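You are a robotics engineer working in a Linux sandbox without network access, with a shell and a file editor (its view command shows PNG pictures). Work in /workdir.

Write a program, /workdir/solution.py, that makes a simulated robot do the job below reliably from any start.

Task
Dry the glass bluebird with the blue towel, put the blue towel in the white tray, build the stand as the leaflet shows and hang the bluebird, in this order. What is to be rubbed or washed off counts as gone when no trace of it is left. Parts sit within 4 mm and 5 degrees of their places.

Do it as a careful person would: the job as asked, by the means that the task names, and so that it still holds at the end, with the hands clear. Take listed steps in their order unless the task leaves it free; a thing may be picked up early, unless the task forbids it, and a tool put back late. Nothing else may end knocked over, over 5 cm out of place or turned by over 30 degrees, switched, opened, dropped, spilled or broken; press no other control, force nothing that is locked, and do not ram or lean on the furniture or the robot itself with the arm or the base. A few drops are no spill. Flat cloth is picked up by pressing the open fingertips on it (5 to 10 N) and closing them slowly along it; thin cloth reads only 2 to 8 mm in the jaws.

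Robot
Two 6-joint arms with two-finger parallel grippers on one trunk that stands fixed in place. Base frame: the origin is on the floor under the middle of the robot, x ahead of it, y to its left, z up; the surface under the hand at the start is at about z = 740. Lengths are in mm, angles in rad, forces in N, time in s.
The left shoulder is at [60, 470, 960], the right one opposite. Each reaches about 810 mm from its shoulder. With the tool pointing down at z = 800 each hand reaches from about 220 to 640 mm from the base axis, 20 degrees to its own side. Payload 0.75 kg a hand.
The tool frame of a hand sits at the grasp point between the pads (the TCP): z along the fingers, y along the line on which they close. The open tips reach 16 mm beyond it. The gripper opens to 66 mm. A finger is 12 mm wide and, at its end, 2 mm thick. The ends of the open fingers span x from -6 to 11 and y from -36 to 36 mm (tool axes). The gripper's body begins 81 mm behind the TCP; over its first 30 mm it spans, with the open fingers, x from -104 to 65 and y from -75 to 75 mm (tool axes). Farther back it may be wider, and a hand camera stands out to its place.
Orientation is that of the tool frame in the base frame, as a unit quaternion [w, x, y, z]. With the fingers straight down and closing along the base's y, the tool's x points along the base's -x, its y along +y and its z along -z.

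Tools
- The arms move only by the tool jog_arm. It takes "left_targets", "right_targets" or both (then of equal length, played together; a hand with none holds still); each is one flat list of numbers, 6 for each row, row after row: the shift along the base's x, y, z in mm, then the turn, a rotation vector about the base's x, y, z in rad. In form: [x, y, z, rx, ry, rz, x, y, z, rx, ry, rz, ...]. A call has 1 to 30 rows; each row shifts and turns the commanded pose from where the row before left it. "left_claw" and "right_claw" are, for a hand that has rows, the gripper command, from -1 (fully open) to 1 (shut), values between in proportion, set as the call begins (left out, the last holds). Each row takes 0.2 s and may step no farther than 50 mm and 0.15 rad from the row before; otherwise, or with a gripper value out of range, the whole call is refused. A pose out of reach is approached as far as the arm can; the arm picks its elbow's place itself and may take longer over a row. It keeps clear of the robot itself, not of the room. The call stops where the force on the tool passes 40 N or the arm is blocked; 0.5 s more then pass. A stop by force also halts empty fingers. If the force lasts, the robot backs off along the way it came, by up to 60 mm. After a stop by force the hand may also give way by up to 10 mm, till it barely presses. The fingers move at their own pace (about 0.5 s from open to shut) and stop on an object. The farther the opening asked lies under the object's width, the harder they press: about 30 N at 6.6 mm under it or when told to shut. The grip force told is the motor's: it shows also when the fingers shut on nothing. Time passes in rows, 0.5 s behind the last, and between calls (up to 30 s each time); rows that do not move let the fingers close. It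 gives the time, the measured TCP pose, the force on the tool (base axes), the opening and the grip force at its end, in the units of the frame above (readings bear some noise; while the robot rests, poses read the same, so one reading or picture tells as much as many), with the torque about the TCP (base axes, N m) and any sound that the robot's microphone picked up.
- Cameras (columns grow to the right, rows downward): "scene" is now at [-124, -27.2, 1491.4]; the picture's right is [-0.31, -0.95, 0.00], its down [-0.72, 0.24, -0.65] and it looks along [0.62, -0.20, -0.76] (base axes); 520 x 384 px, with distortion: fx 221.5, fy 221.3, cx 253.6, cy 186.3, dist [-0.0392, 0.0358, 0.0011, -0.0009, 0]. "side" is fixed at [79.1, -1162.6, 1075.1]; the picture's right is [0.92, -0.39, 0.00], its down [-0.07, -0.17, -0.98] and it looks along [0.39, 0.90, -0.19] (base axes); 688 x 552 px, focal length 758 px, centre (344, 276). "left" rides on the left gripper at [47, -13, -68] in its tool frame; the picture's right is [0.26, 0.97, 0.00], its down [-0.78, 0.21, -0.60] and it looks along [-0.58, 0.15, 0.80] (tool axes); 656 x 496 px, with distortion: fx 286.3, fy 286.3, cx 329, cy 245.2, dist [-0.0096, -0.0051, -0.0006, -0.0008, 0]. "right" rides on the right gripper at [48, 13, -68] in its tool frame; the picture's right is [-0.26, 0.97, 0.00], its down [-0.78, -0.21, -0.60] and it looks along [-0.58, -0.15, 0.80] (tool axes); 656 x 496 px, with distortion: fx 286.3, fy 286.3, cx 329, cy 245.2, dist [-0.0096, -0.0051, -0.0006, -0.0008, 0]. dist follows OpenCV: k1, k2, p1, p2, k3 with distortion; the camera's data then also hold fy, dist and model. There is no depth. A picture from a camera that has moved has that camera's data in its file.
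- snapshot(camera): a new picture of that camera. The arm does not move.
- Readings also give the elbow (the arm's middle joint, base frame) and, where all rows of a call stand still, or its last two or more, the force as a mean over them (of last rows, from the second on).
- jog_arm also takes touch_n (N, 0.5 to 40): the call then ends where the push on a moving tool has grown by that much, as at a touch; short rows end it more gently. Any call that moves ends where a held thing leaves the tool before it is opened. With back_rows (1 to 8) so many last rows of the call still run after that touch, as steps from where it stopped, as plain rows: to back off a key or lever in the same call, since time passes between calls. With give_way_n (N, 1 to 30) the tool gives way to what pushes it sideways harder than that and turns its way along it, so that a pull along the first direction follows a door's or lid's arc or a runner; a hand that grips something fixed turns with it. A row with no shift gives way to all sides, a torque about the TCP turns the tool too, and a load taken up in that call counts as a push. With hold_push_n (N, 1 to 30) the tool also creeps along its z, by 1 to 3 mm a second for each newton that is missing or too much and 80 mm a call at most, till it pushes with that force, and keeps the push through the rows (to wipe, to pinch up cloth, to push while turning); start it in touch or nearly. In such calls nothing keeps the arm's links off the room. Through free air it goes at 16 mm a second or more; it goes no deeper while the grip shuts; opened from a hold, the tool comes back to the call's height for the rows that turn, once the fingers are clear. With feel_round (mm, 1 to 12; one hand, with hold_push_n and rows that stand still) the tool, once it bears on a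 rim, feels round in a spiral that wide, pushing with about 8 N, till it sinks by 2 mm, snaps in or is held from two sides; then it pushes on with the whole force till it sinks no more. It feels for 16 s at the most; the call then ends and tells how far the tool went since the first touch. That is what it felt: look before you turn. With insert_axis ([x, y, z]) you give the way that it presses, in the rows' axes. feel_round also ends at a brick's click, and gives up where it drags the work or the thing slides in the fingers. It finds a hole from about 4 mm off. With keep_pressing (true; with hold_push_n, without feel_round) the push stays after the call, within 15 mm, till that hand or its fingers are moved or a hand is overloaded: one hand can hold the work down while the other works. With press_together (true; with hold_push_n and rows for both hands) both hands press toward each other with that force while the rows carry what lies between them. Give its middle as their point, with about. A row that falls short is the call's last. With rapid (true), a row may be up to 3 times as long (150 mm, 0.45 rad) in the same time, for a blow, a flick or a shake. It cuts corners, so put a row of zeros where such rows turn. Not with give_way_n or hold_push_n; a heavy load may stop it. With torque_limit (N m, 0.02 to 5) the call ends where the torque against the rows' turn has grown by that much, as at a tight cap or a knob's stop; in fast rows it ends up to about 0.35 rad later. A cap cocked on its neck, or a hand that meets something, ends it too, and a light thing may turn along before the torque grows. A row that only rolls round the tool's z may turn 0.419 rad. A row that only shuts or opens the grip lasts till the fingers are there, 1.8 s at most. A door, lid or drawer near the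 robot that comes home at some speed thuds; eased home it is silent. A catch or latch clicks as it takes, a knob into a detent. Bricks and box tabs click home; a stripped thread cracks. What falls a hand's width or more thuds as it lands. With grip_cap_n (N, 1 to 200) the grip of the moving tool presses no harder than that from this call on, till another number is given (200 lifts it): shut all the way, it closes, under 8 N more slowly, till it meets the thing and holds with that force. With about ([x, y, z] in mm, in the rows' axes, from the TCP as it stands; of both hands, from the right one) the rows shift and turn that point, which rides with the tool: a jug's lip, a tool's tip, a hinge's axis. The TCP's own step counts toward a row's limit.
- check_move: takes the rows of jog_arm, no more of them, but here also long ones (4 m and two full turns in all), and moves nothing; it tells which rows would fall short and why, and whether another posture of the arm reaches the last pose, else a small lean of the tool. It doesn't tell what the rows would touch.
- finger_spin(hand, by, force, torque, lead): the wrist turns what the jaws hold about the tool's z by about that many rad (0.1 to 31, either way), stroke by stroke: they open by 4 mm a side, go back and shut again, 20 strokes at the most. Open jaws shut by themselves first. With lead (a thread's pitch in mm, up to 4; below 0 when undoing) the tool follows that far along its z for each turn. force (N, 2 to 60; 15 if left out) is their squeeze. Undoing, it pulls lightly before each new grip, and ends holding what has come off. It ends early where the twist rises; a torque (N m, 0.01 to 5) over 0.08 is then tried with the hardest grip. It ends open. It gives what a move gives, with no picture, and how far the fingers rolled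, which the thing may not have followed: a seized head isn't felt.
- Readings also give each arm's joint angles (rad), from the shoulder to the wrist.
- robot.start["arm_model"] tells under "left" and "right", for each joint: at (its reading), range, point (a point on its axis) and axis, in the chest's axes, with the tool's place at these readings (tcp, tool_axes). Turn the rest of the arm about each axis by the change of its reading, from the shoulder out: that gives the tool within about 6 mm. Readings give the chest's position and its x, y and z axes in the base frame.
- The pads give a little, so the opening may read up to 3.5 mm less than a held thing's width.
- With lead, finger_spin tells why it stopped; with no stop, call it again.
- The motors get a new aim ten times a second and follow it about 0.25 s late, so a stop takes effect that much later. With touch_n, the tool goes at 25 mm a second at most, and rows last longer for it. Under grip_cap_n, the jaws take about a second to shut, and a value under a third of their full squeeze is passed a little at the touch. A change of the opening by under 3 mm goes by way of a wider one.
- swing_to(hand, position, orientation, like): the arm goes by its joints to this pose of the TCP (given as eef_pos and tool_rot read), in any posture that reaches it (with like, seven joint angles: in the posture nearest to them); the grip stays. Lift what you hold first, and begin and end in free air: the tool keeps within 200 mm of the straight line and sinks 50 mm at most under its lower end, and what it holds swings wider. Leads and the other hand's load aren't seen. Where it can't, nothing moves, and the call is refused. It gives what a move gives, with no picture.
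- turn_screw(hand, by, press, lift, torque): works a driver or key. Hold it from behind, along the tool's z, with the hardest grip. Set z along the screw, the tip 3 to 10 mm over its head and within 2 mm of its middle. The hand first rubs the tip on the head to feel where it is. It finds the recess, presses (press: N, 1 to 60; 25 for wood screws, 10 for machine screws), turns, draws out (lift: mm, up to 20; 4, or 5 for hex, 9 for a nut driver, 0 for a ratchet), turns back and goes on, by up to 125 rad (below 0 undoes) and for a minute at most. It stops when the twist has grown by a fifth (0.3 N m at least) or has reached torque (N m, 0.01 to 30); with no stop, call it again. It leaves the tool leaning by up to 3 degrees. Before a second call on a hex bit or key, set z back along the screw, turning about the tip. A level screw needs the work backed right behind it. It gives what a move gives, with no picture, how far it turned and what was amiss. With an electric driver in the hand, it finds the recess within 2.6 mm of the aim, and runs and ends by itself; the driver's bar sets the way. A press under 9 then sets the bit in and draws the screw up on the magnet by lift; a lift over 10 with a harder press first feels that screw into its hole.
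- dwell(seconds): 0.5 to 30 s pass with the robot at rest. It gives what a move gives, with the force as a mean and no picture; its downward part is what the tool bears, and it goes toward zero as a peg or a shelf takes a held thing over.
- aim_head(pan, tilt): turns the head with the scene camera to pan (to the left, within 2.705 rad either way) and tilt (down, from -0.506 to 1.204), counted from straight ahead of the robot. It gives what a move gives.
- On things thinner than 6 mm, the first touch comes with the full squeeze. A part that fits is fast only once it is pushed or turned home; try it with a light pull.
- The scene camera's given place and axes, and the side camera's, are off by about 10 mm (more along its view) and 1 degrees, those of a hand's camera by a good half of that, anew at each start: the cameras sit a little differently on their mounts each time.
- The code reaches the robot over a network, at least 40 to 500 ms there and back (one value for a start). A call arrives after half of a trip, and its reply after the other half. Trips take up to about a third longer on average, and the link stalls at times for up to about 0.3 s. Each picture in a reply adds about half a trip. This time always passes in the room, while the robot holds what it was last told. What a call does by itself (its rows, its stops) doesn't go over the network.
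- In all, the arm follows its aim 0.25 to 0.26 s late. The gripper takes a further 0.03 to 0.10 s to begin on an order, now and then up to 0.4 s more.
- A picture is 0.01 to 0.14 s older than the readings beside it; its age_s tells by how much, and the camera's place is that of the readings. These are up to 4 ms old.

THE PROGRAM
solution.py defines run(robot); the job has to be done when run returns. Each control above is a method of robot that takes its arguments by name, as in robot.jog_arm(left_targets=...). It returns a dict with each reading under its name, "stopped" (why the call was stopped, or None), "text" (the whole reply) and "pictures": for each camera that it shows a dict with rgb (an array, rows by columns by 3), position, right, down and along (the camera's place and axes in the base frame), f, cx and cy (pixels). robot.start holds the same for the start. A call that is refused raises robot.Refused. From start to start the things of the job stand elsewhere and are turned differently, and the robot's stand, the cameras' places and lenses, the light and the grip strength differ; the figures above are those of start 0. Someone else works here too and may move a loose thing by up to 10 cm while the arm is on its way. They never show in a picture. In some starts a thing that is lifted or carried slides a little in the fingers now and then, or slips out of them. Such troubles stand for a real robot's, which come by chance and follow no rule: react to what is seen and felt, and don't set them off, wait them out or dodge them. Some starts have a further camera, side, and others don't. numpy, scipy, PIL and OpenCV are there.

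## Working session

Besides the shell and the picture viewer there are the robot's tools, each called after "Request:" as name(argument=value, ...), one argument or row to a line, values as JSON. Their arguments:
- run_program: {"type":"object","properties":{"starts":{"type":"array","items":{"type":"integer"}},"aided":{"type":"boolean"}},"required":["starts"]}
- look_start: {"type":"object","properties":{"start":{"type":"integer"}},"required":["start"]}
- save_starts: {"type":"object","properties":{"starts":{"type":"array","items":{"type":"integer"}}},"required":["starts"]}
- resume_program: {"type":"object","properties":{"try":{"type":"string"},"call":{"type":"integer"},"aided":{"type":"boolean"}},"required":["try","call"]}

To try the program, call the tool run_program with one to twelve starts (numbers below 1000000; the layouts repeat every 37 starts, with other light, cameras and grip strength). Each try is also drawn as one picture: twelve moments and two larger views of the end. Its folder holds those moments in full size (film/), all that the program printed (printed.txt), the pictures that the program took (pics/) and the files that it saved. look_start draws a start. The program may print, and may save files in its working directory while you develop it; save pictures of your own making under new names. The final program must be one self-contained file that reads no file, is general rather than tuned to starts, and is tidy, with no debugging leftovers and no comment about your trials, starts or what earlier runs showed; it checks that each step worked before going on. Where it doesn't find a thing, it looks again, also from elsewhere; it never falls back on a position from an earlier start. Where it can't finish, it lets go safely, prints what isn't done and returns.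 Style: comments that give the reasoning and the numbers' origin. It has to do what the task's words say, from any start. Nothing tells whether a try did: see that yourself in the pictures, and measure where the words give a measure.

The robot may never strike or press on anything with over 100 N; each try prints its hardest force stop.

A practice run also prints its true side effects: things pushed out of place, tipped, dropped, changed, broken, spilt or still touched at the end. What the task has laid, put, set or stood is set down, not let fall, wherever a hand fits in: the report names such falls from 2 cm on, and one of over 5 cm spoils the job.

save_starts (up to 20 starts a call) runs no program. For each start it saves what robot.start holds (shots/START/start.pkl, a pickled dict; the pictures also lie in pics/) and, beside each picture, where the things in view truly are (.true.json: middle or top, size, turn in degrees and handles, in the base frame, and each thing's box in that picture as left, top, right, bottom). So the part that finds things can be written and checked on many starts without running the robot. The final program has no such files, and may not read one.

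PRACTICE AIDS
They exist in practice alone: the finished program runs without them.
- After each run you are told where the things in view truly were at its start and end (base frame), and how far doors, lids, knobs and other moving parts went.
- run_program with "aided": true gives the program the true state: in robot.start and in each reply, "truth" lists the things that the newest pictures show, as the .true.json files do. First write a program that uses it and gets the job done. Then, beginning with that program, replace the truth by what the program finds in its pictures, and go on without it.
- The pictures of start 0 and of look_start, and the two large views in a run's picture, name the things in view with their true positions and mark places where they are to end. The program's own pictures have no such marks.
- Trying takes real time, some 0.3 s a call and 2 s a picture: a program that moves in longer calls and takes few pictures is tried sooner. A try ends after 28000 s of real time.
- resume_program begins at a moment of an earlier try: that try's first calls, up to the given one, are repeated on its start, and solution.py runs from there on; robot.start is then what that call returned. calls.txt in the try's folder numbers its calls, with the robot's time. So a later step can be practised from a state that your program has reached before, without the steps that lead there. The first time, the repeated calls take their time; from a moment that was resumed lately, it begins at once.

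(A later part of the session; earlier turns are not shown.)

```bash
cd /workdir && cat src/i_job.py
```

```text
# ----------------------------------------------------------------------------------------------
# The job
# ----------------------------------------------------------------------------------------------
# The way of the ring's middle in the hook's frame: from in front of the tip down into the dip.
RING_WAY = np.array([(0, -84, 8), (0, -54, 8), (0, -48, 8), (0, -40, 5.5), WIRE[2]])
# The panes' middles in an order that keeps the fingertips on the glass. They stay over the block
# too, for pressing on the overhang would tip the bird.
WIPE_TOUR = np.clip([PANES[k][1].mean(0) for k in (3, 0, 3, 1, 2, 5, 6, 13, 7, 8, 11, 12, 13, 10, 9, 4, 3)], (-30, -62, 0), (30, 48, 9))
WIPE_TOUR[1, 1] = 48
TOUCH_HEIGHT = 7.5  # of the fingertips over the block when they rest on the bird with the cloth between
# Dry panes stay under 0.045 and wet ones pass 0.1; the small head pane is mostly lead, which shines by itself.
WET = np.where(np.arange(len(PANES)) == 9, 0.16, 0.06)


def goals_of(name, stand):
    """Where a part may go, for a base at stand. The bar must not be held over its holes. The bird
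    may come a little turned or with its tail forward, since it swings true by itself. It faces the
    front, unless it has fallen on its face; the glass is the same from behind."""
    if name != "bird":
        return Goals(stand @ PARTS[name] @ kind_of(name).same, 0.0, (60 if name in RODS else 50) * EZ, 62 if name == "bar" else np.inf)
    swings = list(itertools.product((0, -0.2, 0.2), (0, 0.17), (np.eye(4), FACE_DOWN)))
    return Goals([stand @ PARTS["hook"] @ pose(WIRE[2], about(2, yaw) @ about(0, np.pi / 2 - lean)) @ pose(-RING) @ face for yaw, lean, face in swings],
                 [4 * abs(yaw) + 4 * lean + 3 * (face is FACE_DOWN) for yaw, lean, face in swings], stand[:3, :3] @ (RING_WAY[0] - WIRE[2]))


def stand_up_to(name, stand):
    """The base and the parts that are in place before this one."""
    return [("base", stand)] + [(part, stand @ T) for part, T in itertools.takewhile(lambda item: item[0] != name, PARTS.items())]


def drags(starts, rng):
    """For each start (x, y, yaw) a random way to drag the base by one socket: straight, round and
    straight again. It is too heavy to lift, and turns about its far end like a trailer; 30 mm or
    more of pull for each radian let the grip follow that. Returns the ends held and the ways."""
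    n = len(starts)
    end, angle = rng.choice((-1, 1), n), rng.uniform(-2.2, 2.2, (n, 1))
    first, then, radius = (rng.uniform(low, 130, (n, 1)).clip(least) for low, least in ((-130, 0), (0, 0), (-50, 30)))
    angle *= rng.random((n, 1)) ** 0.4
    pulls = np.hstack([np.tile(part, count) / count for part, count in ((first, 6), (radius * np.abs(angle), 20), (then, 6))])
    yaws = starts[:, 2:] + angle * ramp(np.arange(33), 6, 26)
    ahead = end[:, None, None] * np.stack([np.cos(yaws), np.sin(yaws)], -1)
    tails = np.cumsum(np.concatenate([starts[:, None, :2] - 100 * ahead[:, :1], pulls[..., None] * ahead[:, 1:]], 1), 1)
    return end, np.concatenate([tails + 100 * ahead, yaws[..., None]], -1)


def socket_distance(states, end, side):
    """From a shoulder, seen from above."""
    sockets = states[..., :2] + SOCKET_X * np.asarray(end)[..., None] * np.stack([np.cos(states[..., 2]), np.sin(states[..., 2])], -1)
    return np.linalg.norm(sockets - SHOULDER[side][:2], axis=-1)


def planar(states):
    return pose(np.concatenate([states[..., :2], np.full(states.shape[:-1] + (1,), TABLE)], -1), about(2, states[..., 2]))


class Job(Hands):
    site = np.eye(4)        # where the base has been set ready

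    def tray_goals(self):
        """The towel's long side goes along the tray's."""
        return Goals([self.belief["tray"] @ pose((0, 0, 8), about(2, a)) for a in (-np.pi / 2, np.pi / 2)])

    def wipe(self, depth):
        belief = self.belief
        self.free_hands()
        if "towel" not in self.lost:        # a fallen towel may hide the bird
            self.locate("bird")
            if belief["bird"][2, 2] < 0.99:     # it has been tipped
                self.set_down(*self.fetch("bird", Goals([shifted(belief["block"], BLOCK_TOP * EZ)])))
        tour = at(belief["bird"], WIPE_TOUR * (1, 1, 0) + (TOUCH_HEIGHT - 4) * EZ)
        far = tour[np.linalg.norm(tour - SHOULDER["left"], axis=1).argmax()]
        turns = about(2, degrees(0, 360, 15))
        arm, _ = self.fetch("towel", Goals(pose(far + 4 * EZ, turns)))
        ways = self.tool_for(arm, pose(tour, turns[:, None]))
        turned = np.linalg.norm(turn_of(ways[:, 0, :3, :3] @ arm.tool[:3, :3].T), axis=1)
        way = ways[np.argmin(arm.strain(ways, 2, ("bird", "block"), 1.5).max(1) + 0.1 * turned)]
        self.go(arm, shifted(way[0], 70 * EZ), 35)
        self.touching = True
        way = shifted(way, -depth * EZ)
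        for strokes in (way[:1], way[1:], way[-2::-1]):
            arm.way_back = [shifted(strokes[-1], 70 * EZ)]
            arm.line(*strokes, speed=35)
        self.lift(arm, 70)
        self.put_by(arm, self.tray_goals())

    def wet_panes(self):
        """Looks at the bird closely from several sides. A lamp's reflection shows from one side only
        and a bead from all, so the views vote on each pane; one that none shows counts as wet."""
        self.locate("bird")
        views, wet, dry = [], np.zeros(len(PANES)), np.zeros(len(PANES))
        for _ in range(5):
            points = at(self.belief["bird"], grid((-45, 40), (-70, 0, 60), BIRD_FACE))
            for view in self.overview(points, 130, views, 1.5):
                views.append(view)
                if self.match(view, "bird", 4):
                    view.camera = self.belief[view.name]
                    reading = glints(view, self.belief["bird"])
                    wet, dry = wet + (reading >= WET), dry + (reading < WET)
            if np.all(np.maximum(wet, dry) >= 2):
                break
        return int(np.sum(wet >= dry))

    def dry_bird(self):
        """Each further round presses harder: 5 mm under the touch gives some 6 N."""
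        for depth in (5.0, 7.0, 8.0):
            self.attempt(self.wipe, depth)
            if not self.attempt(self.wet_panes):
                return
        print("Some panes of the bluebird still glint after three rounds of wiping.")

    def stow_towel(self):
        self.locate("tray")
        self.set_down(*self.fetch("towel", self.tray_goals()))
        self.locate("tray")
        self.locate("towel")
        if np.any(np.abs(at(inv(self.belief["tray"]), self.cloth)[:, :2]) > TRAY_HALF, axis=1).mean() > 0.04:
            raise Trouble("the towel hangs over the tray's rim")

    def footprints(self, *ignore):
        """Points along the outlines of all that the base could run into."""
        points = []
        for name in set(self.things()) - {"base", "bird", *RODS, *ignore}:
            for box in kind_of(name).solids:
                (hx, hy, hz), T = box.half, self.belief[name] @ box.frame
                points += [at(T, border(-hx, hx, -hy, hy, z, 12)) for z in (-hz, hz)[:1 + (name in ("hook", "bar"))]]
        return np.vstack(points)[:, :2].astype(np.float32)

    def slab_gaps(self, ways, points):
        """The least gap between the slab and the points, or the front of the known table, along each way."""
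        gaps = []
        for x, y, yaw in np.moveaxis(ways.astype(np.float32), 0, -1)[..., None]:
            c, s, dx, dy = np.cos(yaw), np.sin(yaw), points[:, 0] - x, points[:, 1] - y
            apart = np.maximum(np.abs(c * dx + s * dy) - 100, np.abs(c * dy - s * dx) - 45).min(1)
            gaps.append(np.minimum(apart, (x - 100 * np.abs(c) - 45 * np.abs(s))[:, 0] - self.low[0] + 10))
        return np.array(gaps).T

    def build_cost(self, stand, picks, limit=np.inf):
        """How well the hands could build the stand and hang the bird with the base at stand."""
        total = 3 * ramp(at(stand, RING_WAY[0])[0], 330, 250)       # glass is not carried near the table's front edge
        for name in ("bird", "hook", "bar", *RODS[::-1]):
            with self.without("base"), self.reserving(stand_up_to(name, stand)):
                total += self.choose(name, goals_of(name, stand), picks[name])[0]
            if total >= limit:
                return np.inf
        return total

    def drag_grasp(self, end, way):
        """The cost, arm and grasp for one drag."""
        grasps, options = KINDS["base"].grasps, []
        which = np.flatnonzero(grasps.poses[:, 0, 3] * end > 0)
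        for arm in self.arms:
            cost, able = grasps.costs[which], np.arange(len(which))
            worst = self.strains(arm, "base", planar(way[[0, -1]]), grasps.poses[which]).max(0)
            able = able[np.isfinite(worst)]
            worst[able] = np.maximum(worst[able], arm.strain(planar(way[4:-1:4])[:, None] @ grasps.poses[which[able]], 35, ("base",)).max(0, initial=0))
            options.append(((cost + worst).min(), arm, which[(cost + worst).argmin()]))
        return min(options, key=lambda option: option[0])

    def drag_plans(self):
        """Random plans of up to three drags that keep clear of things and within 700 mm of a shoulder,
        each as (cost, ends held, ways). They are grouped by where they lead, the cheapest first."""
        start, cells = vec(*self.belief["base"][:2, 3], yaw_of(self.belief["base"])), {}
        points = self.footprints()
        points = points[np.linalg.norm(points - start[:2], axis=1) < 380]
        least = min(12.0, self.slab_gaps(start[None, None], points)[0, 0] - 1)
        level = [(0.0, [], [])]
        for _ in range(3):
            parents = [level[k] for k in self.rng.integers(len(level), size=2000)]
            ends, ways = drags(np.array([ways[-1][-1] if ways else start for _, _, ways in parents]), self.rng)
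            gaps = self.slab_gaps(ways, points)
            far = np.min([np.maximum.accumulate(socket_distance(ways, ends[:, None], side), 1) for side in SHOULDER], 0)
            counts = np.logical_and.accumulate((gaps > least) & (far < 700), 1).sum(1)
            for (cost, before, earlier), end, way, gap, reach, count in zip(parents, ends, ways, gaps, far, counts):
                for n in range(count, 4, -4):
                    length = np.linalg.norm(np.diff(way[:n] * (1, 1, 100), axis=0), axis=1).sum()
                    own = 1.5 + length / 300 + 15 / (gap[3:n].min().clip(0) + 5) + 15 / (gap[n - 1].clip(0) + 5) + 2 * ramp(reach[n - 1], 590, 700)
                    if length > 20:
                        cell = tuple(np.round(vec(*way[n - 1, :2], wrap(way[n - 1, 2])) / (25, 25, 0.2)))
                        cells.setdefault(cell, []).append((cost + own, before + [end], earlier + [way[:n]]))
            cells = {cell: sorted(plans, key=lambda plan: plan[0])[:4] for cell, plans in cells.items()}
            level = [plans[0] for plans in cells.values()] or level
        return list(cells.values())

    def plan_base(self, picks, limit):
        """The cheapest plan that ends in a place fit for building; None if none comes under the limit."""
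        groups = self.drag_plans() if limit > 5 else []
        if not groups:
            return None
        # The whole cost takes long to reckon, so the places are first sorted by what asks most of them:
        # hanging the bird, and the right arm's reach to the farther socket.
        states = np.array([plans[0][2][-1][-1] for plans in groups])
        hung = planar(states) @ goals_of("bird", np.eye(4)).poses[0]
        with self.without("base"):
            hanging = [(self.strains(arm, "bird", hung, KINDS["bird"].grasps.holds[cheap]) + cost[cheap]).min(1)
                       for arm, (cost, _) in picks["bird"].items() for cheap in [np.argsort(cost)[:14]]]
        reaching = np.maximum(*[socket_distance(states, end, "right") for end in (-1, 1)])
        rank = [plans[0][0] for plans in groups] + np.min(hanging, 0) + np.maximum(reaching - 560, 0) / 15
        best, reckoned = None, 0
        for k in np.argsort(rank)[:min(200, np.isfinite(rank).sum())]:
            for cost, ends, ways in groups[k]:
                cost += sum(0.5 * self.drag_grasp(end, way)[0] for end, way in zip(ends, ways))
                if cost < limit:
                    cost, reckoned = cost + self.build_cost(planar(ways[-1][-1]), picks, limit - cost), reckoned + 1
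                    if cost < limit:
                        best, limit = (cost, ends, ways), cost
                    break
            if reckoned >= (24 if np.isfinite(limit) else 120):
                break
        return best

    def part_picks(self, name):
        """What each hold of a part costs each arm. The hook and the bar may be laid down on the way
        and taken anew, and whichever hinders the other is taken first."""
        with self.without(*{"bar": ["hook"], "hook": ["bar"]}.get(name, [])):
            picks = {arm: self.pick_costs(arm, name) for arm in self.arms}
            costs = self.relay(name, lambda arm, _: picks[arm][0])[1] if name in ("hook", "bar") else {arm: picks[arm][0] for arm in self.arms}
        if not np.isfinite(list(costs.values())).any():        # then it tells nothing about where to build
            costs = {arm: kind_of(name).grasps.hold_costs for arm in self.arms}
        return {arm: (costs[arm], picks[arm][1]) for arm in self.arms}

    def drag(self, end, way):
        cost, arm, k = self.drag_grasp(end, way)
        self.take(arm, "base", k)
        way = way[np.r_[True, np.any(np.diff(way, axis=0) != 0, axis=1)]]
        arm.line(*(planar(way[1:]) @ KINDS["base"].grasps.poses[k]), speed=70)
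        self.recover()

    def set_aside(self, name, stand, keep_off=()):
        """Moves a loose part out of the way, to where it can later be taken for its place."""
        with self.reserving([*stand_up_to(name, stand), *keep_off]):
            stations = self.stations(name, goals_of(name, stand))
        self.set_down(*self.fetch(name, stations))

    def place_base(self):
        """The bird has to come from the name plate's side, so the base is turned and pulled to where
        the arms can work on it. After each drag it is looked at and the rest planned anew."""
        for _ in range(7):
            self.locate("base")
            picks = {name: self.part_picks(name) for name in ("bird", *PARTS)}
            here = self.build_cost(self.belief["base"], picks)
            plan = self.plan_base(picks, here - 1)
            loose_parts = [name for name in ("hook", "bar") if norm(self.belief[name][:3, 3] - self.belief["base"][:3, 3]) < 330]
            with self.without(*loose_parts):
                cleared = self.plan_base(picks, (plan[0] if plan else here) - 2 * RELAY) if loose_parts else None
            if (plan or cleared) and any(arm.held for arm in self.arms):
                self.free_hands()
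                continue
            if cleared:
                swept = np.vstack(cleared[2])
                in_way = [name for name in loose_parts if self.slab_gaps(swept[None], self.footprints(*set(self.things()) - {name})).min() < 25]
                for name in in_way:
                    self.set_aside(name, planar(swept[-1]), [("base", T @ pose((0, y, 0))) for T in planar(swept[::4]) for y in (-20, 20)])
                plan = cleared
            if plan is None:
                if np.isfinite(here):
                    self.site = self.belief["base"]
                    return
                raise Trouble("no place to build the stand was found")
            self.drag(plan[1][0], plan[2][0])
        raise Trouble("the base did not come to a place fit for building")

    def line_up(self, arm, joints, distance, limit=0.45):
        """The other hand looks till each joint (a point of the held thing, and the part that it meets)
        is known to within limit across."""
        name = arm.held
        for point, target in joints:
            good = 0
            for _ in range(5):
                view = self.watch(arm.other, name, point, target, distance)
                if view is None:
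                    continue
                seen = self.match_stand(view, name)
                good += target in seen and name in seen
                if good > (len(joints) == 1) and np.linalg.eigvalsh(self.belief.between(name, point, target)[:2, :2]).max() < limit ** 2:
                    break
            if not good:
                raise Trouble("the %s and the %s could not be seen together" % (name, target))

    def match_stand(self, view, held):
        """Matches all that has been built, then the held part; returns what was seen."""
        return [name for name in ("base", *filter(self.mounted, PARTS), held) if self.match(view, name)]

    def insert(self, arm, place, depth, joints, distance):
        """place(h) is the held part's pose h above where it begins to enter."""
        name = arm.held
        self.go(arm, self.tool_for(arm, place(30)))
        self.check_hold(arm)
        seated = self.tool_for(arm, place(-depth))
        arm.way_back, arm.way_on = [self.tool_for(arm, place(30))], [seated, seated @ BACK]
        arm.line(self.tool_for(arm, place(13)))
        self.line_up(arm, joints, distance)
        for height in (5, 2):
            arm.line(self.tool_for(arm, place(height)), speed=20)
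            self.match_stand(arm.other.look(), name)

        def sunk():
            return -gap_between(place(0), self.belief[name])[2]

        # The command goes on past the mouth: a part that missed it stays behind and presses with a few newtons.
        self.touching = True
        arm.line(self.tool_for(arm, place(-8)), speed=15)
        if sunk() < 3.5:
            arm.send([arm.command] * 2, hold_push_n=8, feel_round=4, insert_axis=[0, 0, -1])
            if sunk() < 3.5:
                raise Trouble("the %s did not find its hole" % name)
        arm.line(self.tool_for(arm, place(-depth - 4)), speed=20)
        if sunk() < depth - 3:
            arm.send([arm.command] * 10, hold_push_n=14, insert_axis=[0, 0, -1])
            if sunk() < depth - 4:
                raise Trouble("the %s sticks %.0f mm above its seat" % (name, depth - sunk()))

    def fit_rod(self, name):
        belief = self.belief
        arm, goal = self.fetch(name, goals_of(name, belief["base"]))
        goal = inv(belief["base"]) @ goal
        self.insert(arm, lambda h: belief["base"] @ shifted(goal, (SOCKET_TOP - SEAT + h) * EZ), SOCKET_TOP - SEAT, [(np.zeros(3), "base")], 140)
        self.let_go(arm, *SEATS[name])

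    def hook_hinders(self):
        """Whether the hook lies against the bar, or where the fingers have to go."""
        def least_cost():
            return min(self.pick_costs(arm, "bar")[0].min() for arm in self.arms)

        with self.without("hook"):
            unhindered = least_cost()
        return self.gap("hook", "bar") < 4 or least_cost() > unhindered + RELAY

    def fit_bar(self):
        belief = self.belief
        if not self.holder_of("bar") and "hook" not in self.lost and self.hook_hinders():
            self.set_aside("hook", belief["base"])
        arm, goal = self.fetch("bar", goals_of("bar", belief["base"]))
        flip = (inv(belief["base"]) @ goal)[:3, :3]

        def place(h):
            a, b = (at(belief[rod], (0, 0, ROD_LENGTH)) for rod in RODS)
            return pose((a + b) / 2 + (BAR_HALF + h) * EZ, about(2, np.arctan2(b[1] - a[1], b[0] - a[0])) @ flip)

        self.insert(arm, place, ROD_LENGTH - ROD_SHOULDER, [(flip.T @ (PARTS[rod][0, 3], 0, -BAR_HALF), rod) for rod in RODS], 140)
        self.let_go(arm, *SEATS["bar"])
        for rod in RODS:
            belief.loosen(rod, vec(0, 0, 0, 0.008, 0.008, 0))

    def fit_hook(self):
        belief = self.belief
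        arm, _ = self.fetch("hook", goals_of("hook", belief["base"]))
        self.insert(arm, lambda h: belief["bar"] @ pose((0, 0, BAR_HALF + PEG + h)), PEG, [(-PEG * EZ, "bar")], 120)
        self.let_go(arm, *SEATS["hook"])
        belief.loosen("bar", vec(1.5, 1.5, 0.1, 0.01, 0.001, 0.01))

    def hang_bird(self):
        belief = self.belief
        arm, goal = self.fetch("bird", goals_of("bird", belief["base"]))
        lean = (inv(belief["base"]) @ goal)[:3, :3]

        def tool(ring_place):
            return self.tool_for(arm, pose(at(belief["hook"], ring_place), belief["base"][:3, :3] @ lean) @ pose(-RING))

        self.go(arm, tool(RING_WAY[0]), speed=100)
        self.check_hold(arm)
        arm.way_back, arm.way_on = [arm.tool], [tool(WIRE[2] - 10 * EZ)]
        arm.line(tool(RING_WAY[1]))
        self.line_up(arm, [(RING, "hook")], 170, 0.8)
        self.match_stand(arm.look(), "bird")
        arm.way_back = [tool(p) for p in RING_WAY[::-1]]
        for p in RING_WAY[2:]:
            arm.line(tool(p), speed=15)
        # Only a ring that is on the wire holds the hand up when that is sent 7 mm lower.
        self.touching = True
        arm.line(tool(WIRE[2] - (RING_DROP + 7) * EZ), speed=15)
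        below = WIRE[2, 2] - at(inv(belief["hook"]), at(belief["bird"], RING))[2]
        if below > RING_DROP + 5:
            raise Trouble("the bluebird's ring missed the hook")
        arm.line(tool(WIRE[2] - (below - 0.5) * EZ), speed=15)
        seat, *rest = SEATS["bird"]
        self.let_go(arm, seat @ FACE_DOWN if lean[1, 2] > 0 else seat, *rest)

    def mounted(self, name):
        return self.belief.parent[name] == SEATS[name][2]

    def mount(self, name):
        arm = self.holder_of(name)
        if arm:         # a try has failed: someone may have moved the base, or at the third time the hold is at fault
            arm.setbacks += 1
            self.locate("base")
            if arm.setbacks >= 3:
                self.put_by(arm, goals_of(name, self.belief["base"]))
        if name == RODS[0] and norm(self.belief["base"][:3, 3] - self.site[:3, 3]) > 20:
            self.place_base()
        if name in self.lost:
            self.locate(name)
        if not self.mounted(name):
            {"bar": self.fit_bar, "hook": self.fit_hook, "bird": self.hang_bird}.get(name, lambda: self.fit_rod(name))()
        self.locate(name)
        if not self.mounted(name):
            raise Trouble("the %s is not at its place" % name)

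    def attempt(self, step, *arguments):
        """Each step takes up from whatever state it finds, so after a trouble it is simply begun again."""
        for tries_left in range(7, -1, -1):
            try:
                return step(*arguments)
            except Trouble as trouble:
                print("Trouble:", trouble)
                self.recover()
                if not tries_left:
                    raise

    def withdraw(self):
        """Lays down whatever is still held and takes both hands clear."""
        for step, *arguments in ((self.free_hands,), (self.park, self.left), (self.park, self.right)):
            try:
                step(*arguments)
            except Trouble as trouble:
                print("Withdrawing:", trouble)


def run(robot):
    job = Job(robot)
    steps = [("find the things", job.attempt, job.survey), ("dry the bluebird", job.dry_bird),
             ("put the towel in the tray", job.attempt, job.stow_towel), ("set the base ready", job.attempt, job.place_base),
             *[("fit the " + name, job.attempt, job.mount, name) for name in PARTS], ("hang the bluebird", job.attempt, job.mount, "bird")]
    for k, (_, step, *arguments) in enumerate(steps):
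        try:
            step(*arguments)
        except Trouble:
            print("Not done: " + "; ".join(title for title, *_ in steps[k:]) + ".")
            break
    job.withdraw()
```

```bash
cd /workdir && cat src/g_rig.py
```

```text
# ----------------------------------------------------------------------------------------------
# The robot as a whole: what stands in its way, and looking
# ----------------------------------------------------------------------------------------------
HOME = {"left": pose((300, 400, 1050), tool_axes(0, 0)), "right": pose((300, -560, 1050), tool_axes(0, 0))}
ROOM = {"table": Box((150, -1500, 600), (1200, 900, TABLE)), "platform": Box((-400, -700, 600), (185, 700, 835))}
# Until the table has been surveyed, anything as tall as an upright may stand on it, and a leaflet at its back.
UNSEEN = {"unseen": Box((200, -1500, 600), (1200, 900, TABLE + 215)), "unseen back": Box((590, -1500, 600), (1200, 900, TABLE + 275))}
# Overlapping patches that cover each arm's part of the table, from the middle outward.
ZONES = {"right": [(530, -20), (460, -250), (640, -330), (520, -470)], "left": [(530, 0), (440, 190), (640, 20)]}
# What a thing may lie on or against; these must not mask it in a search.
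PARTNERS = {"bird": ("block",), "holder": RODS, "upright": ("holder", "bar"), "bar": ("hook",), "hook": ("bar", "holder"),
            "towel": ("base", "bird", "block", "bar", "holder", "hook")}


def patch(centre, half_x, half_y):
    return grid((-half_x, 0, half_x), (-half_y, 0, half_y), 0) + centre


def fresh_lines(views, centre, novelty=1.0, rise=1.0, front=np.zeros(3)):
    """Rates lines of sight: they should have that rise (1: from straight above), go toward front
    and differ from those of the views."""
    used = [unit(view.camera[:3, 3] - centre) for view in views]

    def worth(lines):
        apart = np.min([np.linalg.norm(unit(lines) - u, axis=1) for u in used] + [np.full(len(lines), 0.7)], 0)
        return novelty * apart - (2 if rise == 1 else 4) * np.abs(unit(lines)[:, 2] - rise) + 3 * unit(lines) @ front
    return worth


class Rig:
    def __init__(self, robot):
        self.robot, self.last = robot, robot.start
        self.rng, self.belief, self.touching = np.random.default_rng(1), Belief(), False
        self.room, self.lost, self.strayed, self.kept, self.cloth = dict(ROOM), set(), set(), 0, None
        self.low, self.high = np.full(2, 1e4), np.full(2, -1e4)     # the bounds of the job's things and the bare table beside them
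        self.arms = self.left, self.right = Arm(self, "left"), Arm(self, "right")

    def call(self, name, **arguments):
        self.last = getattr(self.robot, name)(**arguments)
        for arm in self.arms:
            q = inverse(arm.side, arm.reading())
            if np.isfinite(q).all():
                self.belief.move_arm(arm.side, q)
        return self.last

    def lose(self, name):
        """The thing is not where it was. Its old place only tells where to begin to look."""
        if self.belief.parent[name]:
            self.belief.attach(name, None)
        self.lost.add(name)
        self.strayed.add(name)

    def check_grips(self):
        for arm in self.arms:
            if arm.held and arm.opening < arm.least_gap:
                name, arm.held = arm.held, None
                self.lose(name)
                raise Trouble("the %s slipped out of the %s hand" % (name, arm.side))

    def things(self):
        return [name for name in self.belief.value if name.split()[-1] in KINDS and kind_of(name).solids and name not in self.lost]

    def obstacles(self, ignore=()):
        boxes = [box for name, box in self.room.items() if name not in ignore]
        if "unseen" not in self.room:       # other people's things lie to the right of the job's, and a leaflet stands behind them
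            boxes += [Box((150, -1500, 600), (1200, self.low[1] - 25, TABLE + 22)), Box((590, -1500, 600), (1200, self.low[1] - 110, TABLE + 275))]
        for name in self.things():
            if name not in ignore and name not in (self.left.held, self.right.held):
                boxes += [box.moved(self.belief[name]) for box in kind_of(name).solids]
        return boxes

    def gap(self, name, other):
        return clearance(moved_balls(self.belief[name], kind_of(name).balls), [box.moved(self.belief[other]) for box in kind_of(other).solids])

    @contextlib.contextmanager
    def reserving(self, placed):
        """Counts things as if they stood at these places too; placed holds (name, pose)."""
        before = self.room
        self.room = {**before, **{(len(before), k, j): box.moved(T) for k, (name, T) in enumerate(placed) for j, box in enumerate(kind_of(name).solids)}}
        try:
            yield
        finally:
            self.room = before

    @contextlib.contextmanager
    def without(self, *names):
        """Counts things as if they had been taken away."""
        before, self.lost = self.lost, self.lost | set(names)
        try:
            yield
        finally:
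            self.lost = before

    def park(self, arm):
        if arm.miss(HOME[arm.side]) > 30 and not any(arm.travel(HOME[arm.side], margin) for margin in (25, 12, 5)):
            raise Trouble("the %s arm has no free way back" % arm.side)

    def viewpoints(self, arm, points, distance, worth, through, margin):
        """Tool poses, best first, from which the hand's camera has the points in free sight, from
        not much farther than distance. worth rates the lines from the points to the camera;
        through names the things that the points belong to."""
        n, mount, lens = 6000, self.belief.value[arm.side + " camera"], arm.lens
        lens.hidden = finger_mask(lens, mount, arm.opening)
        # Draw the tool's axes about the outward direction, and the spot in the picture.
        out = points.mean(0) - SHOULDER[arm.side]
        R = tool_axes(np.arctan2(out[1], out[0]) + self.rng.normal(size=n) * 0.9, self.rng.uniform(-0.3, 1.9, n), self.rng.uniform(-2.9, 2.9, n))
        spot = self.rng.uniform((-0.55, -0.6, 1), (0.55, 0.4, 1), (n, 3))
        far = distance * np.exp(self.rng.uniform(0, 0.8, n))
        sight = (R @ (unit(spot) @ mount[:3, :3].T)[..., None])[..., 0] * far[:, None]
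        T = pose(points.mean(0) - sight - R @ mount[:3, 3], R)
        q = inverse(arm.side, T)
        keep = (joint_room(q) > 0.06) & (sight[:, 2] < 0.25 * far)
        T, q, sight, far = T[keep], q[keep], sight[keep], far[keep]
        cameras = T @ mount
        eyes = cameras[:, None, :3, 3]
        pixels = lens.pixel((points - eyes) @ cameras[:, :3, :3], np.eye(4))
        seen = np.all([lens.sees(pixels + d) for d in ((25, 0), (-25, 0), (0, 25), (0, -25))], 0)
        seen &= ~balls_block(arm.other.balls(arm.other.posture, load=False), points, eyes)
        for name in set(self.things()) - set(through):
            for box in kind_of(name).solids:
                seen &= box.moved(self.belief[name]).entry(points, eyes - points) > 1
        score = 4 * seen.mean(1) - np.log(far / distance) - 0.12 * np.linalg.norm(q - arm.posture, axis=1) + worth(-sight)
        best = [k for k in np.argsort(-score)[:600] if seen[k].any()]
        for k in range(0, len(best), 50):
            yield from T[best[k:k + 50]][arm.room(q[best[k:k + 50]]) > margin]

    def view(self, arm, points, distance, worth, through, margin=22.0):
        for T in itertools.islice(self.viewpoints(arm, points, distance, worth, through, margin), 0, 60, 12):
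            if arm.travel(T, margin):
                return arm.look()
        return None

    def keep(self, view):
        """Gives a view its own camera pose in the belief, so that it serves after the arm has moved
        on. The last ten are kept."""
        name, self.kept = "view %d" % (self.kept % 10), self.kept + 1
        self.belief.put(name, np.eye(4), np.zeros(6), view.name)
        self.belief.attach(name, None)
        view.name, view.number = name, self.kept
        return view

    def overview(self, points, distance, earlier=(), novelty=1.0, rise=1.0, front=np.zeros(3)):
        """A kept view of the points by the nearer free arm, in a list that is empty if there is none."""
        centre = points.mean(0)
        for arm in sorted((a for a in self.arms if not a.held), key=lambda a: norm(centre + 200 * front - SHOULDER[a.side])):
            if not arm.other.held and norm(arm.other.tool[:2, 3] - centre[:2]) < 380:
                self.park(arm.other)
            arm.jaws(66)
            view = self.view(arm, points, distance, fresh_lines(earlier, centre, novelty, rise, front), set(self.things()) - {"leaflet"}, 25)
            if view is not None:
                return [self.keep(view)]
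        return []

    def edge_fit(self, views, name, tries=2, found=None):
        return self.belief.fit(views, [name], [other for other in self.things() if other != name], tries, self.rng, found)

    def trusted(self, fit, share=0.5):
        """Corrects the belief by a fit if enough of the edges were where they should be."""
        good = bool(fit.count >= 12 and fit.share > share and fit.surprise < 40)
        if good:
            self.belief.accept(fit)
        return good

    def match(self, view, name, tries=2):
        return self.trusted(self.edge_fit([view], name, tries))

    def sights(self, views, name):
        masks = set(self.things()) - {name, *PARTNERS.get(name.split()[-1], ())}
        for view in views:
            view.camera = self.belief[view.name]
        return [Sight(view, [box.moved(self.belief[other]) for other in masks for box in kind_of(other).covers]) for view in views]

    def note(self, name):
        self.lost.discard(name)
        if name != "leaflet":
            corners = at(self.belief[name], kind_of(name).corners)[:, :2]
            self.low, self.high = np.minimum(self.low, corners.min(0)), np.maximum(self.high, corners.max(0))

    def adopt(self, views, name, guesses, share):
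        """Starts the thing anew at whichever guess its edges bear out best, if any. A guess is a
        pose, its spread and a handicap."""
        before, best = self.belief.state(), None
        for T, spread, handicap in guesses:
            self.belief.put(name, T, spread)
            fit = self.edge_fit(views, name, 8 if handicap else 4, None if handicap else T)
            if best is None or fit.score - handicap * fit.count > best[0]:
                best = fit.score - handicap * fit.count, fit, self.belief.state()
        self.belief.restore(best[2])
        if not self.trusted(best[1], share):
            self.belief.restore(before)
            return False
        self.note(name)
        return True

    def spot(self, views, name):
        """Finds a thing in the views, also where someone has moved it; tells whether it did."""
        known, kind = name in self.things(), kind_of(name)
        stay = self.edge_fit(views, name, 4) if known else None
        if name == "hook" or (known and self.belief.parent[name]):      # a search in one view cannot tell their poses
            return known and self.trusted(stay, 0.55)
        if name in self.lost and name in SEATS:
            return len(views) > 1 and self.spot_fallen(views, name)
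        if not known:
            return self.spot_anew(views, name, None)
        corners, stick = at(self.belief[name], kind.corners), name in ("bar", *RODS)
        if not (stick and corners[:, 2].mean() > TABLE + 12) and self.spot_anew(views, name, stay):
            return True
        # Only its holes tell which way up the bar is, and only its two ends which way an upright lies.
        if stick and stay.share < 0.9 and (name == "bar" or views[-1].sees(views[-1].pixel(corners)).all()):
            spread = np.maximum(self.belief.doubt(name), lying(10, 0.1))
            if self.adopt(views, name, [(self.belief[name] @ twin, spread, 0) for twin in kind.twins], max(0.6, stay.share + 0.06)):
                return True
        return self.trusted(stay, 0.55)

    def spot_anew(self, views, name, stay):
        """Searches for a thing that lies flat. A new place has to fit clearly better than the old one, whose fit is stay."""
        kind, sights, looks = kind_of(name), self.sights(views, name), LOOKS[name.split()[-1]]
        rests = kind.rests if name != "bird" else np.concatenate([[pose(BLOCK_TOP * EZ)] * 2, kind.rests])
        found, value = search(sights, looks, rests, self.rng)
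        if value <= 0.72 or (stay and likeness(sights, looks, self.belief[name][None])[0] > value - 0.06):
            return False
        share = max(0.6, stay.share + 0.1 if stay else 0)
        if stay and self.trusted(self.edge_fit(views, name, 2, found), share):       # it was the arm that was off
            return True
        return self.adopt(views, name, [(found @ twin, lying(40, 0.2), 0) for twin in kind.twins], share)

    def spot_fallen(self, views, name):
        """A thing that fell may lie on another or lean on it, which takes two views to tell. That has
        to explain the edges clearly better than lying flat on the table does."""
        kind, sights, guesses = kind_of(name), self.sights(views, name), []
        raised = np.concatenate([shifted(kind.rests, height * EZ) for height in (10, SLAB_TOP, 32, BLOCK_TOP)])
        for rests, spread, handicap in ((kind.rests, lying(40, 0.2), 0), (raised, loose(8, 0.15), 0.1)):
            found, value = search(sights, LOOKS[name.split()[-1]], rests, self.rng)
            guesses += [(found @ twin, spread, handicap) for twin in kind.twins if value > 0.5]
        return bool(guesses) and self.adopt(views, name, guesses, 0.62)

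    def spot_towel(self, views):
        """The towel's frame has y along its longer side."""
        self.cloth = find_towel(self.sights(views, "towel"))
        if self.cloth is None:
            return False
        middle, (width, length), angle = cv2.minAreaRect(self.cloth[:, :2].astype(np.float32))
        found = flat(*(self.cloth[:, :2].mean(0) + middle) / 2, np.radians(angle + 90 * (width > length)))
        self.belief.put("towel", shifted(found, (self.support(found[:3, 3], "towel") - TABLE) * EZ), lying(5, 0.1))
        self.note("towel")
        return True

    def support(self, point, name):
        """The height of what the open fingertips would meet about that point."""
        above = ring(point, 30, 8) * (1, 1, 0) + (TABLE + 70) * EZ
        return TABLE + 70 - min(box.entry(above, 0 * above - EZ).min() for box in self.obstacles((name, *RODS)))

    def spot_hook(self, views):
        """Brass lumps in the views are looked at from near by, till one proves to be the hook."""
        sights, tried = self.sights(views, "hook"), [np.zeros(3)]
        for _ in range(3):
            cube, value = find_cube(sights, self.rng, lambda p: on_table(p) & (np.linalg.norm(p[..., None, :] - tried, axis=-1).min(-1) > 40))
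            if value < 0.6:
                break
            tried.append(cube)
            close = []
            for distance in (150, 120, 120):
                close += self.overview(patch(cube, 25, 25), distance, close, 3.0)
                near = self.sights(close, "hook")
                better, value = find_cube(near, self.rng, lambda p: np.linalg.norm(p - tried[-1], axis=-1) < 45)
                if value < 0.6:
                    break
                cube = better
                if len(close) > 1:
                    T, misfit = find_hook(near, cube, self.rng)
                    if misfit < 2.2 and self.adopt(close, "hook", [(T, loose(10, 0.15), 0)], 0.62):
                        return True
        return False

    def find(self, views, name):
        if name == "towel":
            return self.spot_towel(views)
        return self.spot(views, name) or (name == "hook" and self.spot_hook(views))

    def match_all(self, view, name):
        """Matches what the thing stands on or hangs from, from the bottom up, then the thing itself."""
        parent = self.belief.parent[name]
        if parent in KINDS:
            self.match_all(view, parent)
        return self.match(view, name)

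    def seated(self, name):
        """Whether a thing that sits in another is seen there, in up to three views from the side."""
        points, views = at(self.belief[name], kind_of(name).corners[::3]), []
        for _ in range(3):
            views += self.overview(points, 200, views, 2.0, 0.35, -self.belief["base"][:3, 1] * (name == "bird"))
            if views and self.match_all(views[-1], name):
                return True
        return False

    def locate(self, name):
        """Looks for a thing at its last place, then in a seat that it may have dropped into, then
        about that place, then all over the table."""
        places = [(patch(vec(x, y, TABLE), 130, 180), 380) for zones in ZONES.values() for x, y in zones]
        if name in self.belief.value:
            last = self.belief[name]
            if self.belief.parent[name]:
                if self.seated(name):
                    return
                self.locate("base")         # someone may have moved the whole stand
                if self.seated(name):
                    return
                self.lose(name)
            else:
                for T, spread, parent in (seats[name] for seats in (STORED, SEATS) if name in seats and name in self.lost):
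                    if norm(at(self.belief[parent], T[:3, 3]) - last[:3, 3]) < 70:
                        self.belief.put(name, T, spread, parent)
                        self.lost.discard(name)
                        if self.seated(name):
                            return
                        self.lose(name)
            corners = at(last, kind_of(name).corners)
            centre, half = corners.mean(0), np.ptp(corners, axis=0) / 2
            below = vec(*centre[:2], TABLE)
            places.sort(key=lambda place: norm(place[0].mean(0) - below))
            places = [(patch(below, 150, 150), 330)] * 2 + places
            if name not in self.lost:
                places.insert(0, (patch(centre, half[0] + 10, half[1] + 10), 110 + 0.9 * norm(half)))
        views = []
        for k, (points, distance) in enumerate(places):
            views += self.overview(points, distance, views[-2:])
            views = [view for view in views[-4:] if view.number > self.kept - 10]
            if views and self.find(views, name):
                return
            if k and name in self.things():
                self.lose(name)
        raise Trouble("the %s was not found" % name)

    def calibrate(self, arm):
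        """The fingers in their own camera's picture tell where that camera really sits."""
        names, before, good = ["%s finger%+d" % (arm.side, s) for s in (-1, 1)], self.belief.state(), True
        for opening in (45, 66):
            arm.jaws(opening)
            view = arm.look()
            view.hidden[:] = False
            for s, name in zip((-1, 1), names):
                self.belief.put(name, pose((0, s * arm.opening / 2, 0)), loose(0.05, 0.0005), arm.side)
            good = good and self.trusted(self.belief.fit([view], names, (), 16, self.rng), 0.75)
        if not good:        # a dark background hides the dark fingers; a later view will serve
            self.belief.restore(before)
        return good

    def survey(self):
        """Both hands look over the table from above. The base is easy to tell in a single view, so
        it calibrates the arms; the other things are then sought in all the views together."""
        self.room.update(UNSEEN)
        belief, calibrated, views = self.belief, set(), []
        wanted = ("base", "leaflet", "holder", "bird", "tray", "bar", "towel")
        for _ in range(3):
            earlier, views = views, []
            for arm in (self.left, self.right):
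                self.park(arm.other)
                for x, y in ZONES[arm.side]:
                    points = patch(vec(x, y, TABLE), 130, 180)
                    view = self.view(arm, points, 380, fresh_lines(earlier + views, points.mean(0)), wanted, 25)
                    if view is not None:
                        if arm not in calibrated and self.calibrate(arm):
                            calibrated.add(arm)
                            view = arm.look()
                        self.spot([view], "base")
                        views.append(self.keep(view))
            for name in wanted:
                if name not in belief.value and self.find(views, name):
                    if name == "bird":
                        belief.put("block", flat(*belief[name][:2, 3], yaw_of(belief[name])), lying(2, 0.02))
                    for rod in RODS if name == "holder" else ():
                        belief.put(rod, *STORED[rod])
            if len(calibrated) == 2 and all(name in belief.value for name in wanted):
                break
        else:
            raise Trouble("not found: " + (", ".join(name for name in wanted if name not in belief.value) or "the fingers in their cameras"))
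        self.room = dict(ROOM)
        edge = bare_up_to(self.sights(views, "table"), self.low[0], self.low[1] - 25)
        if not self.spot_hook(views):
            self.locate("hook")
        self.low[1] = min(self.low[1], edge + 45)
```

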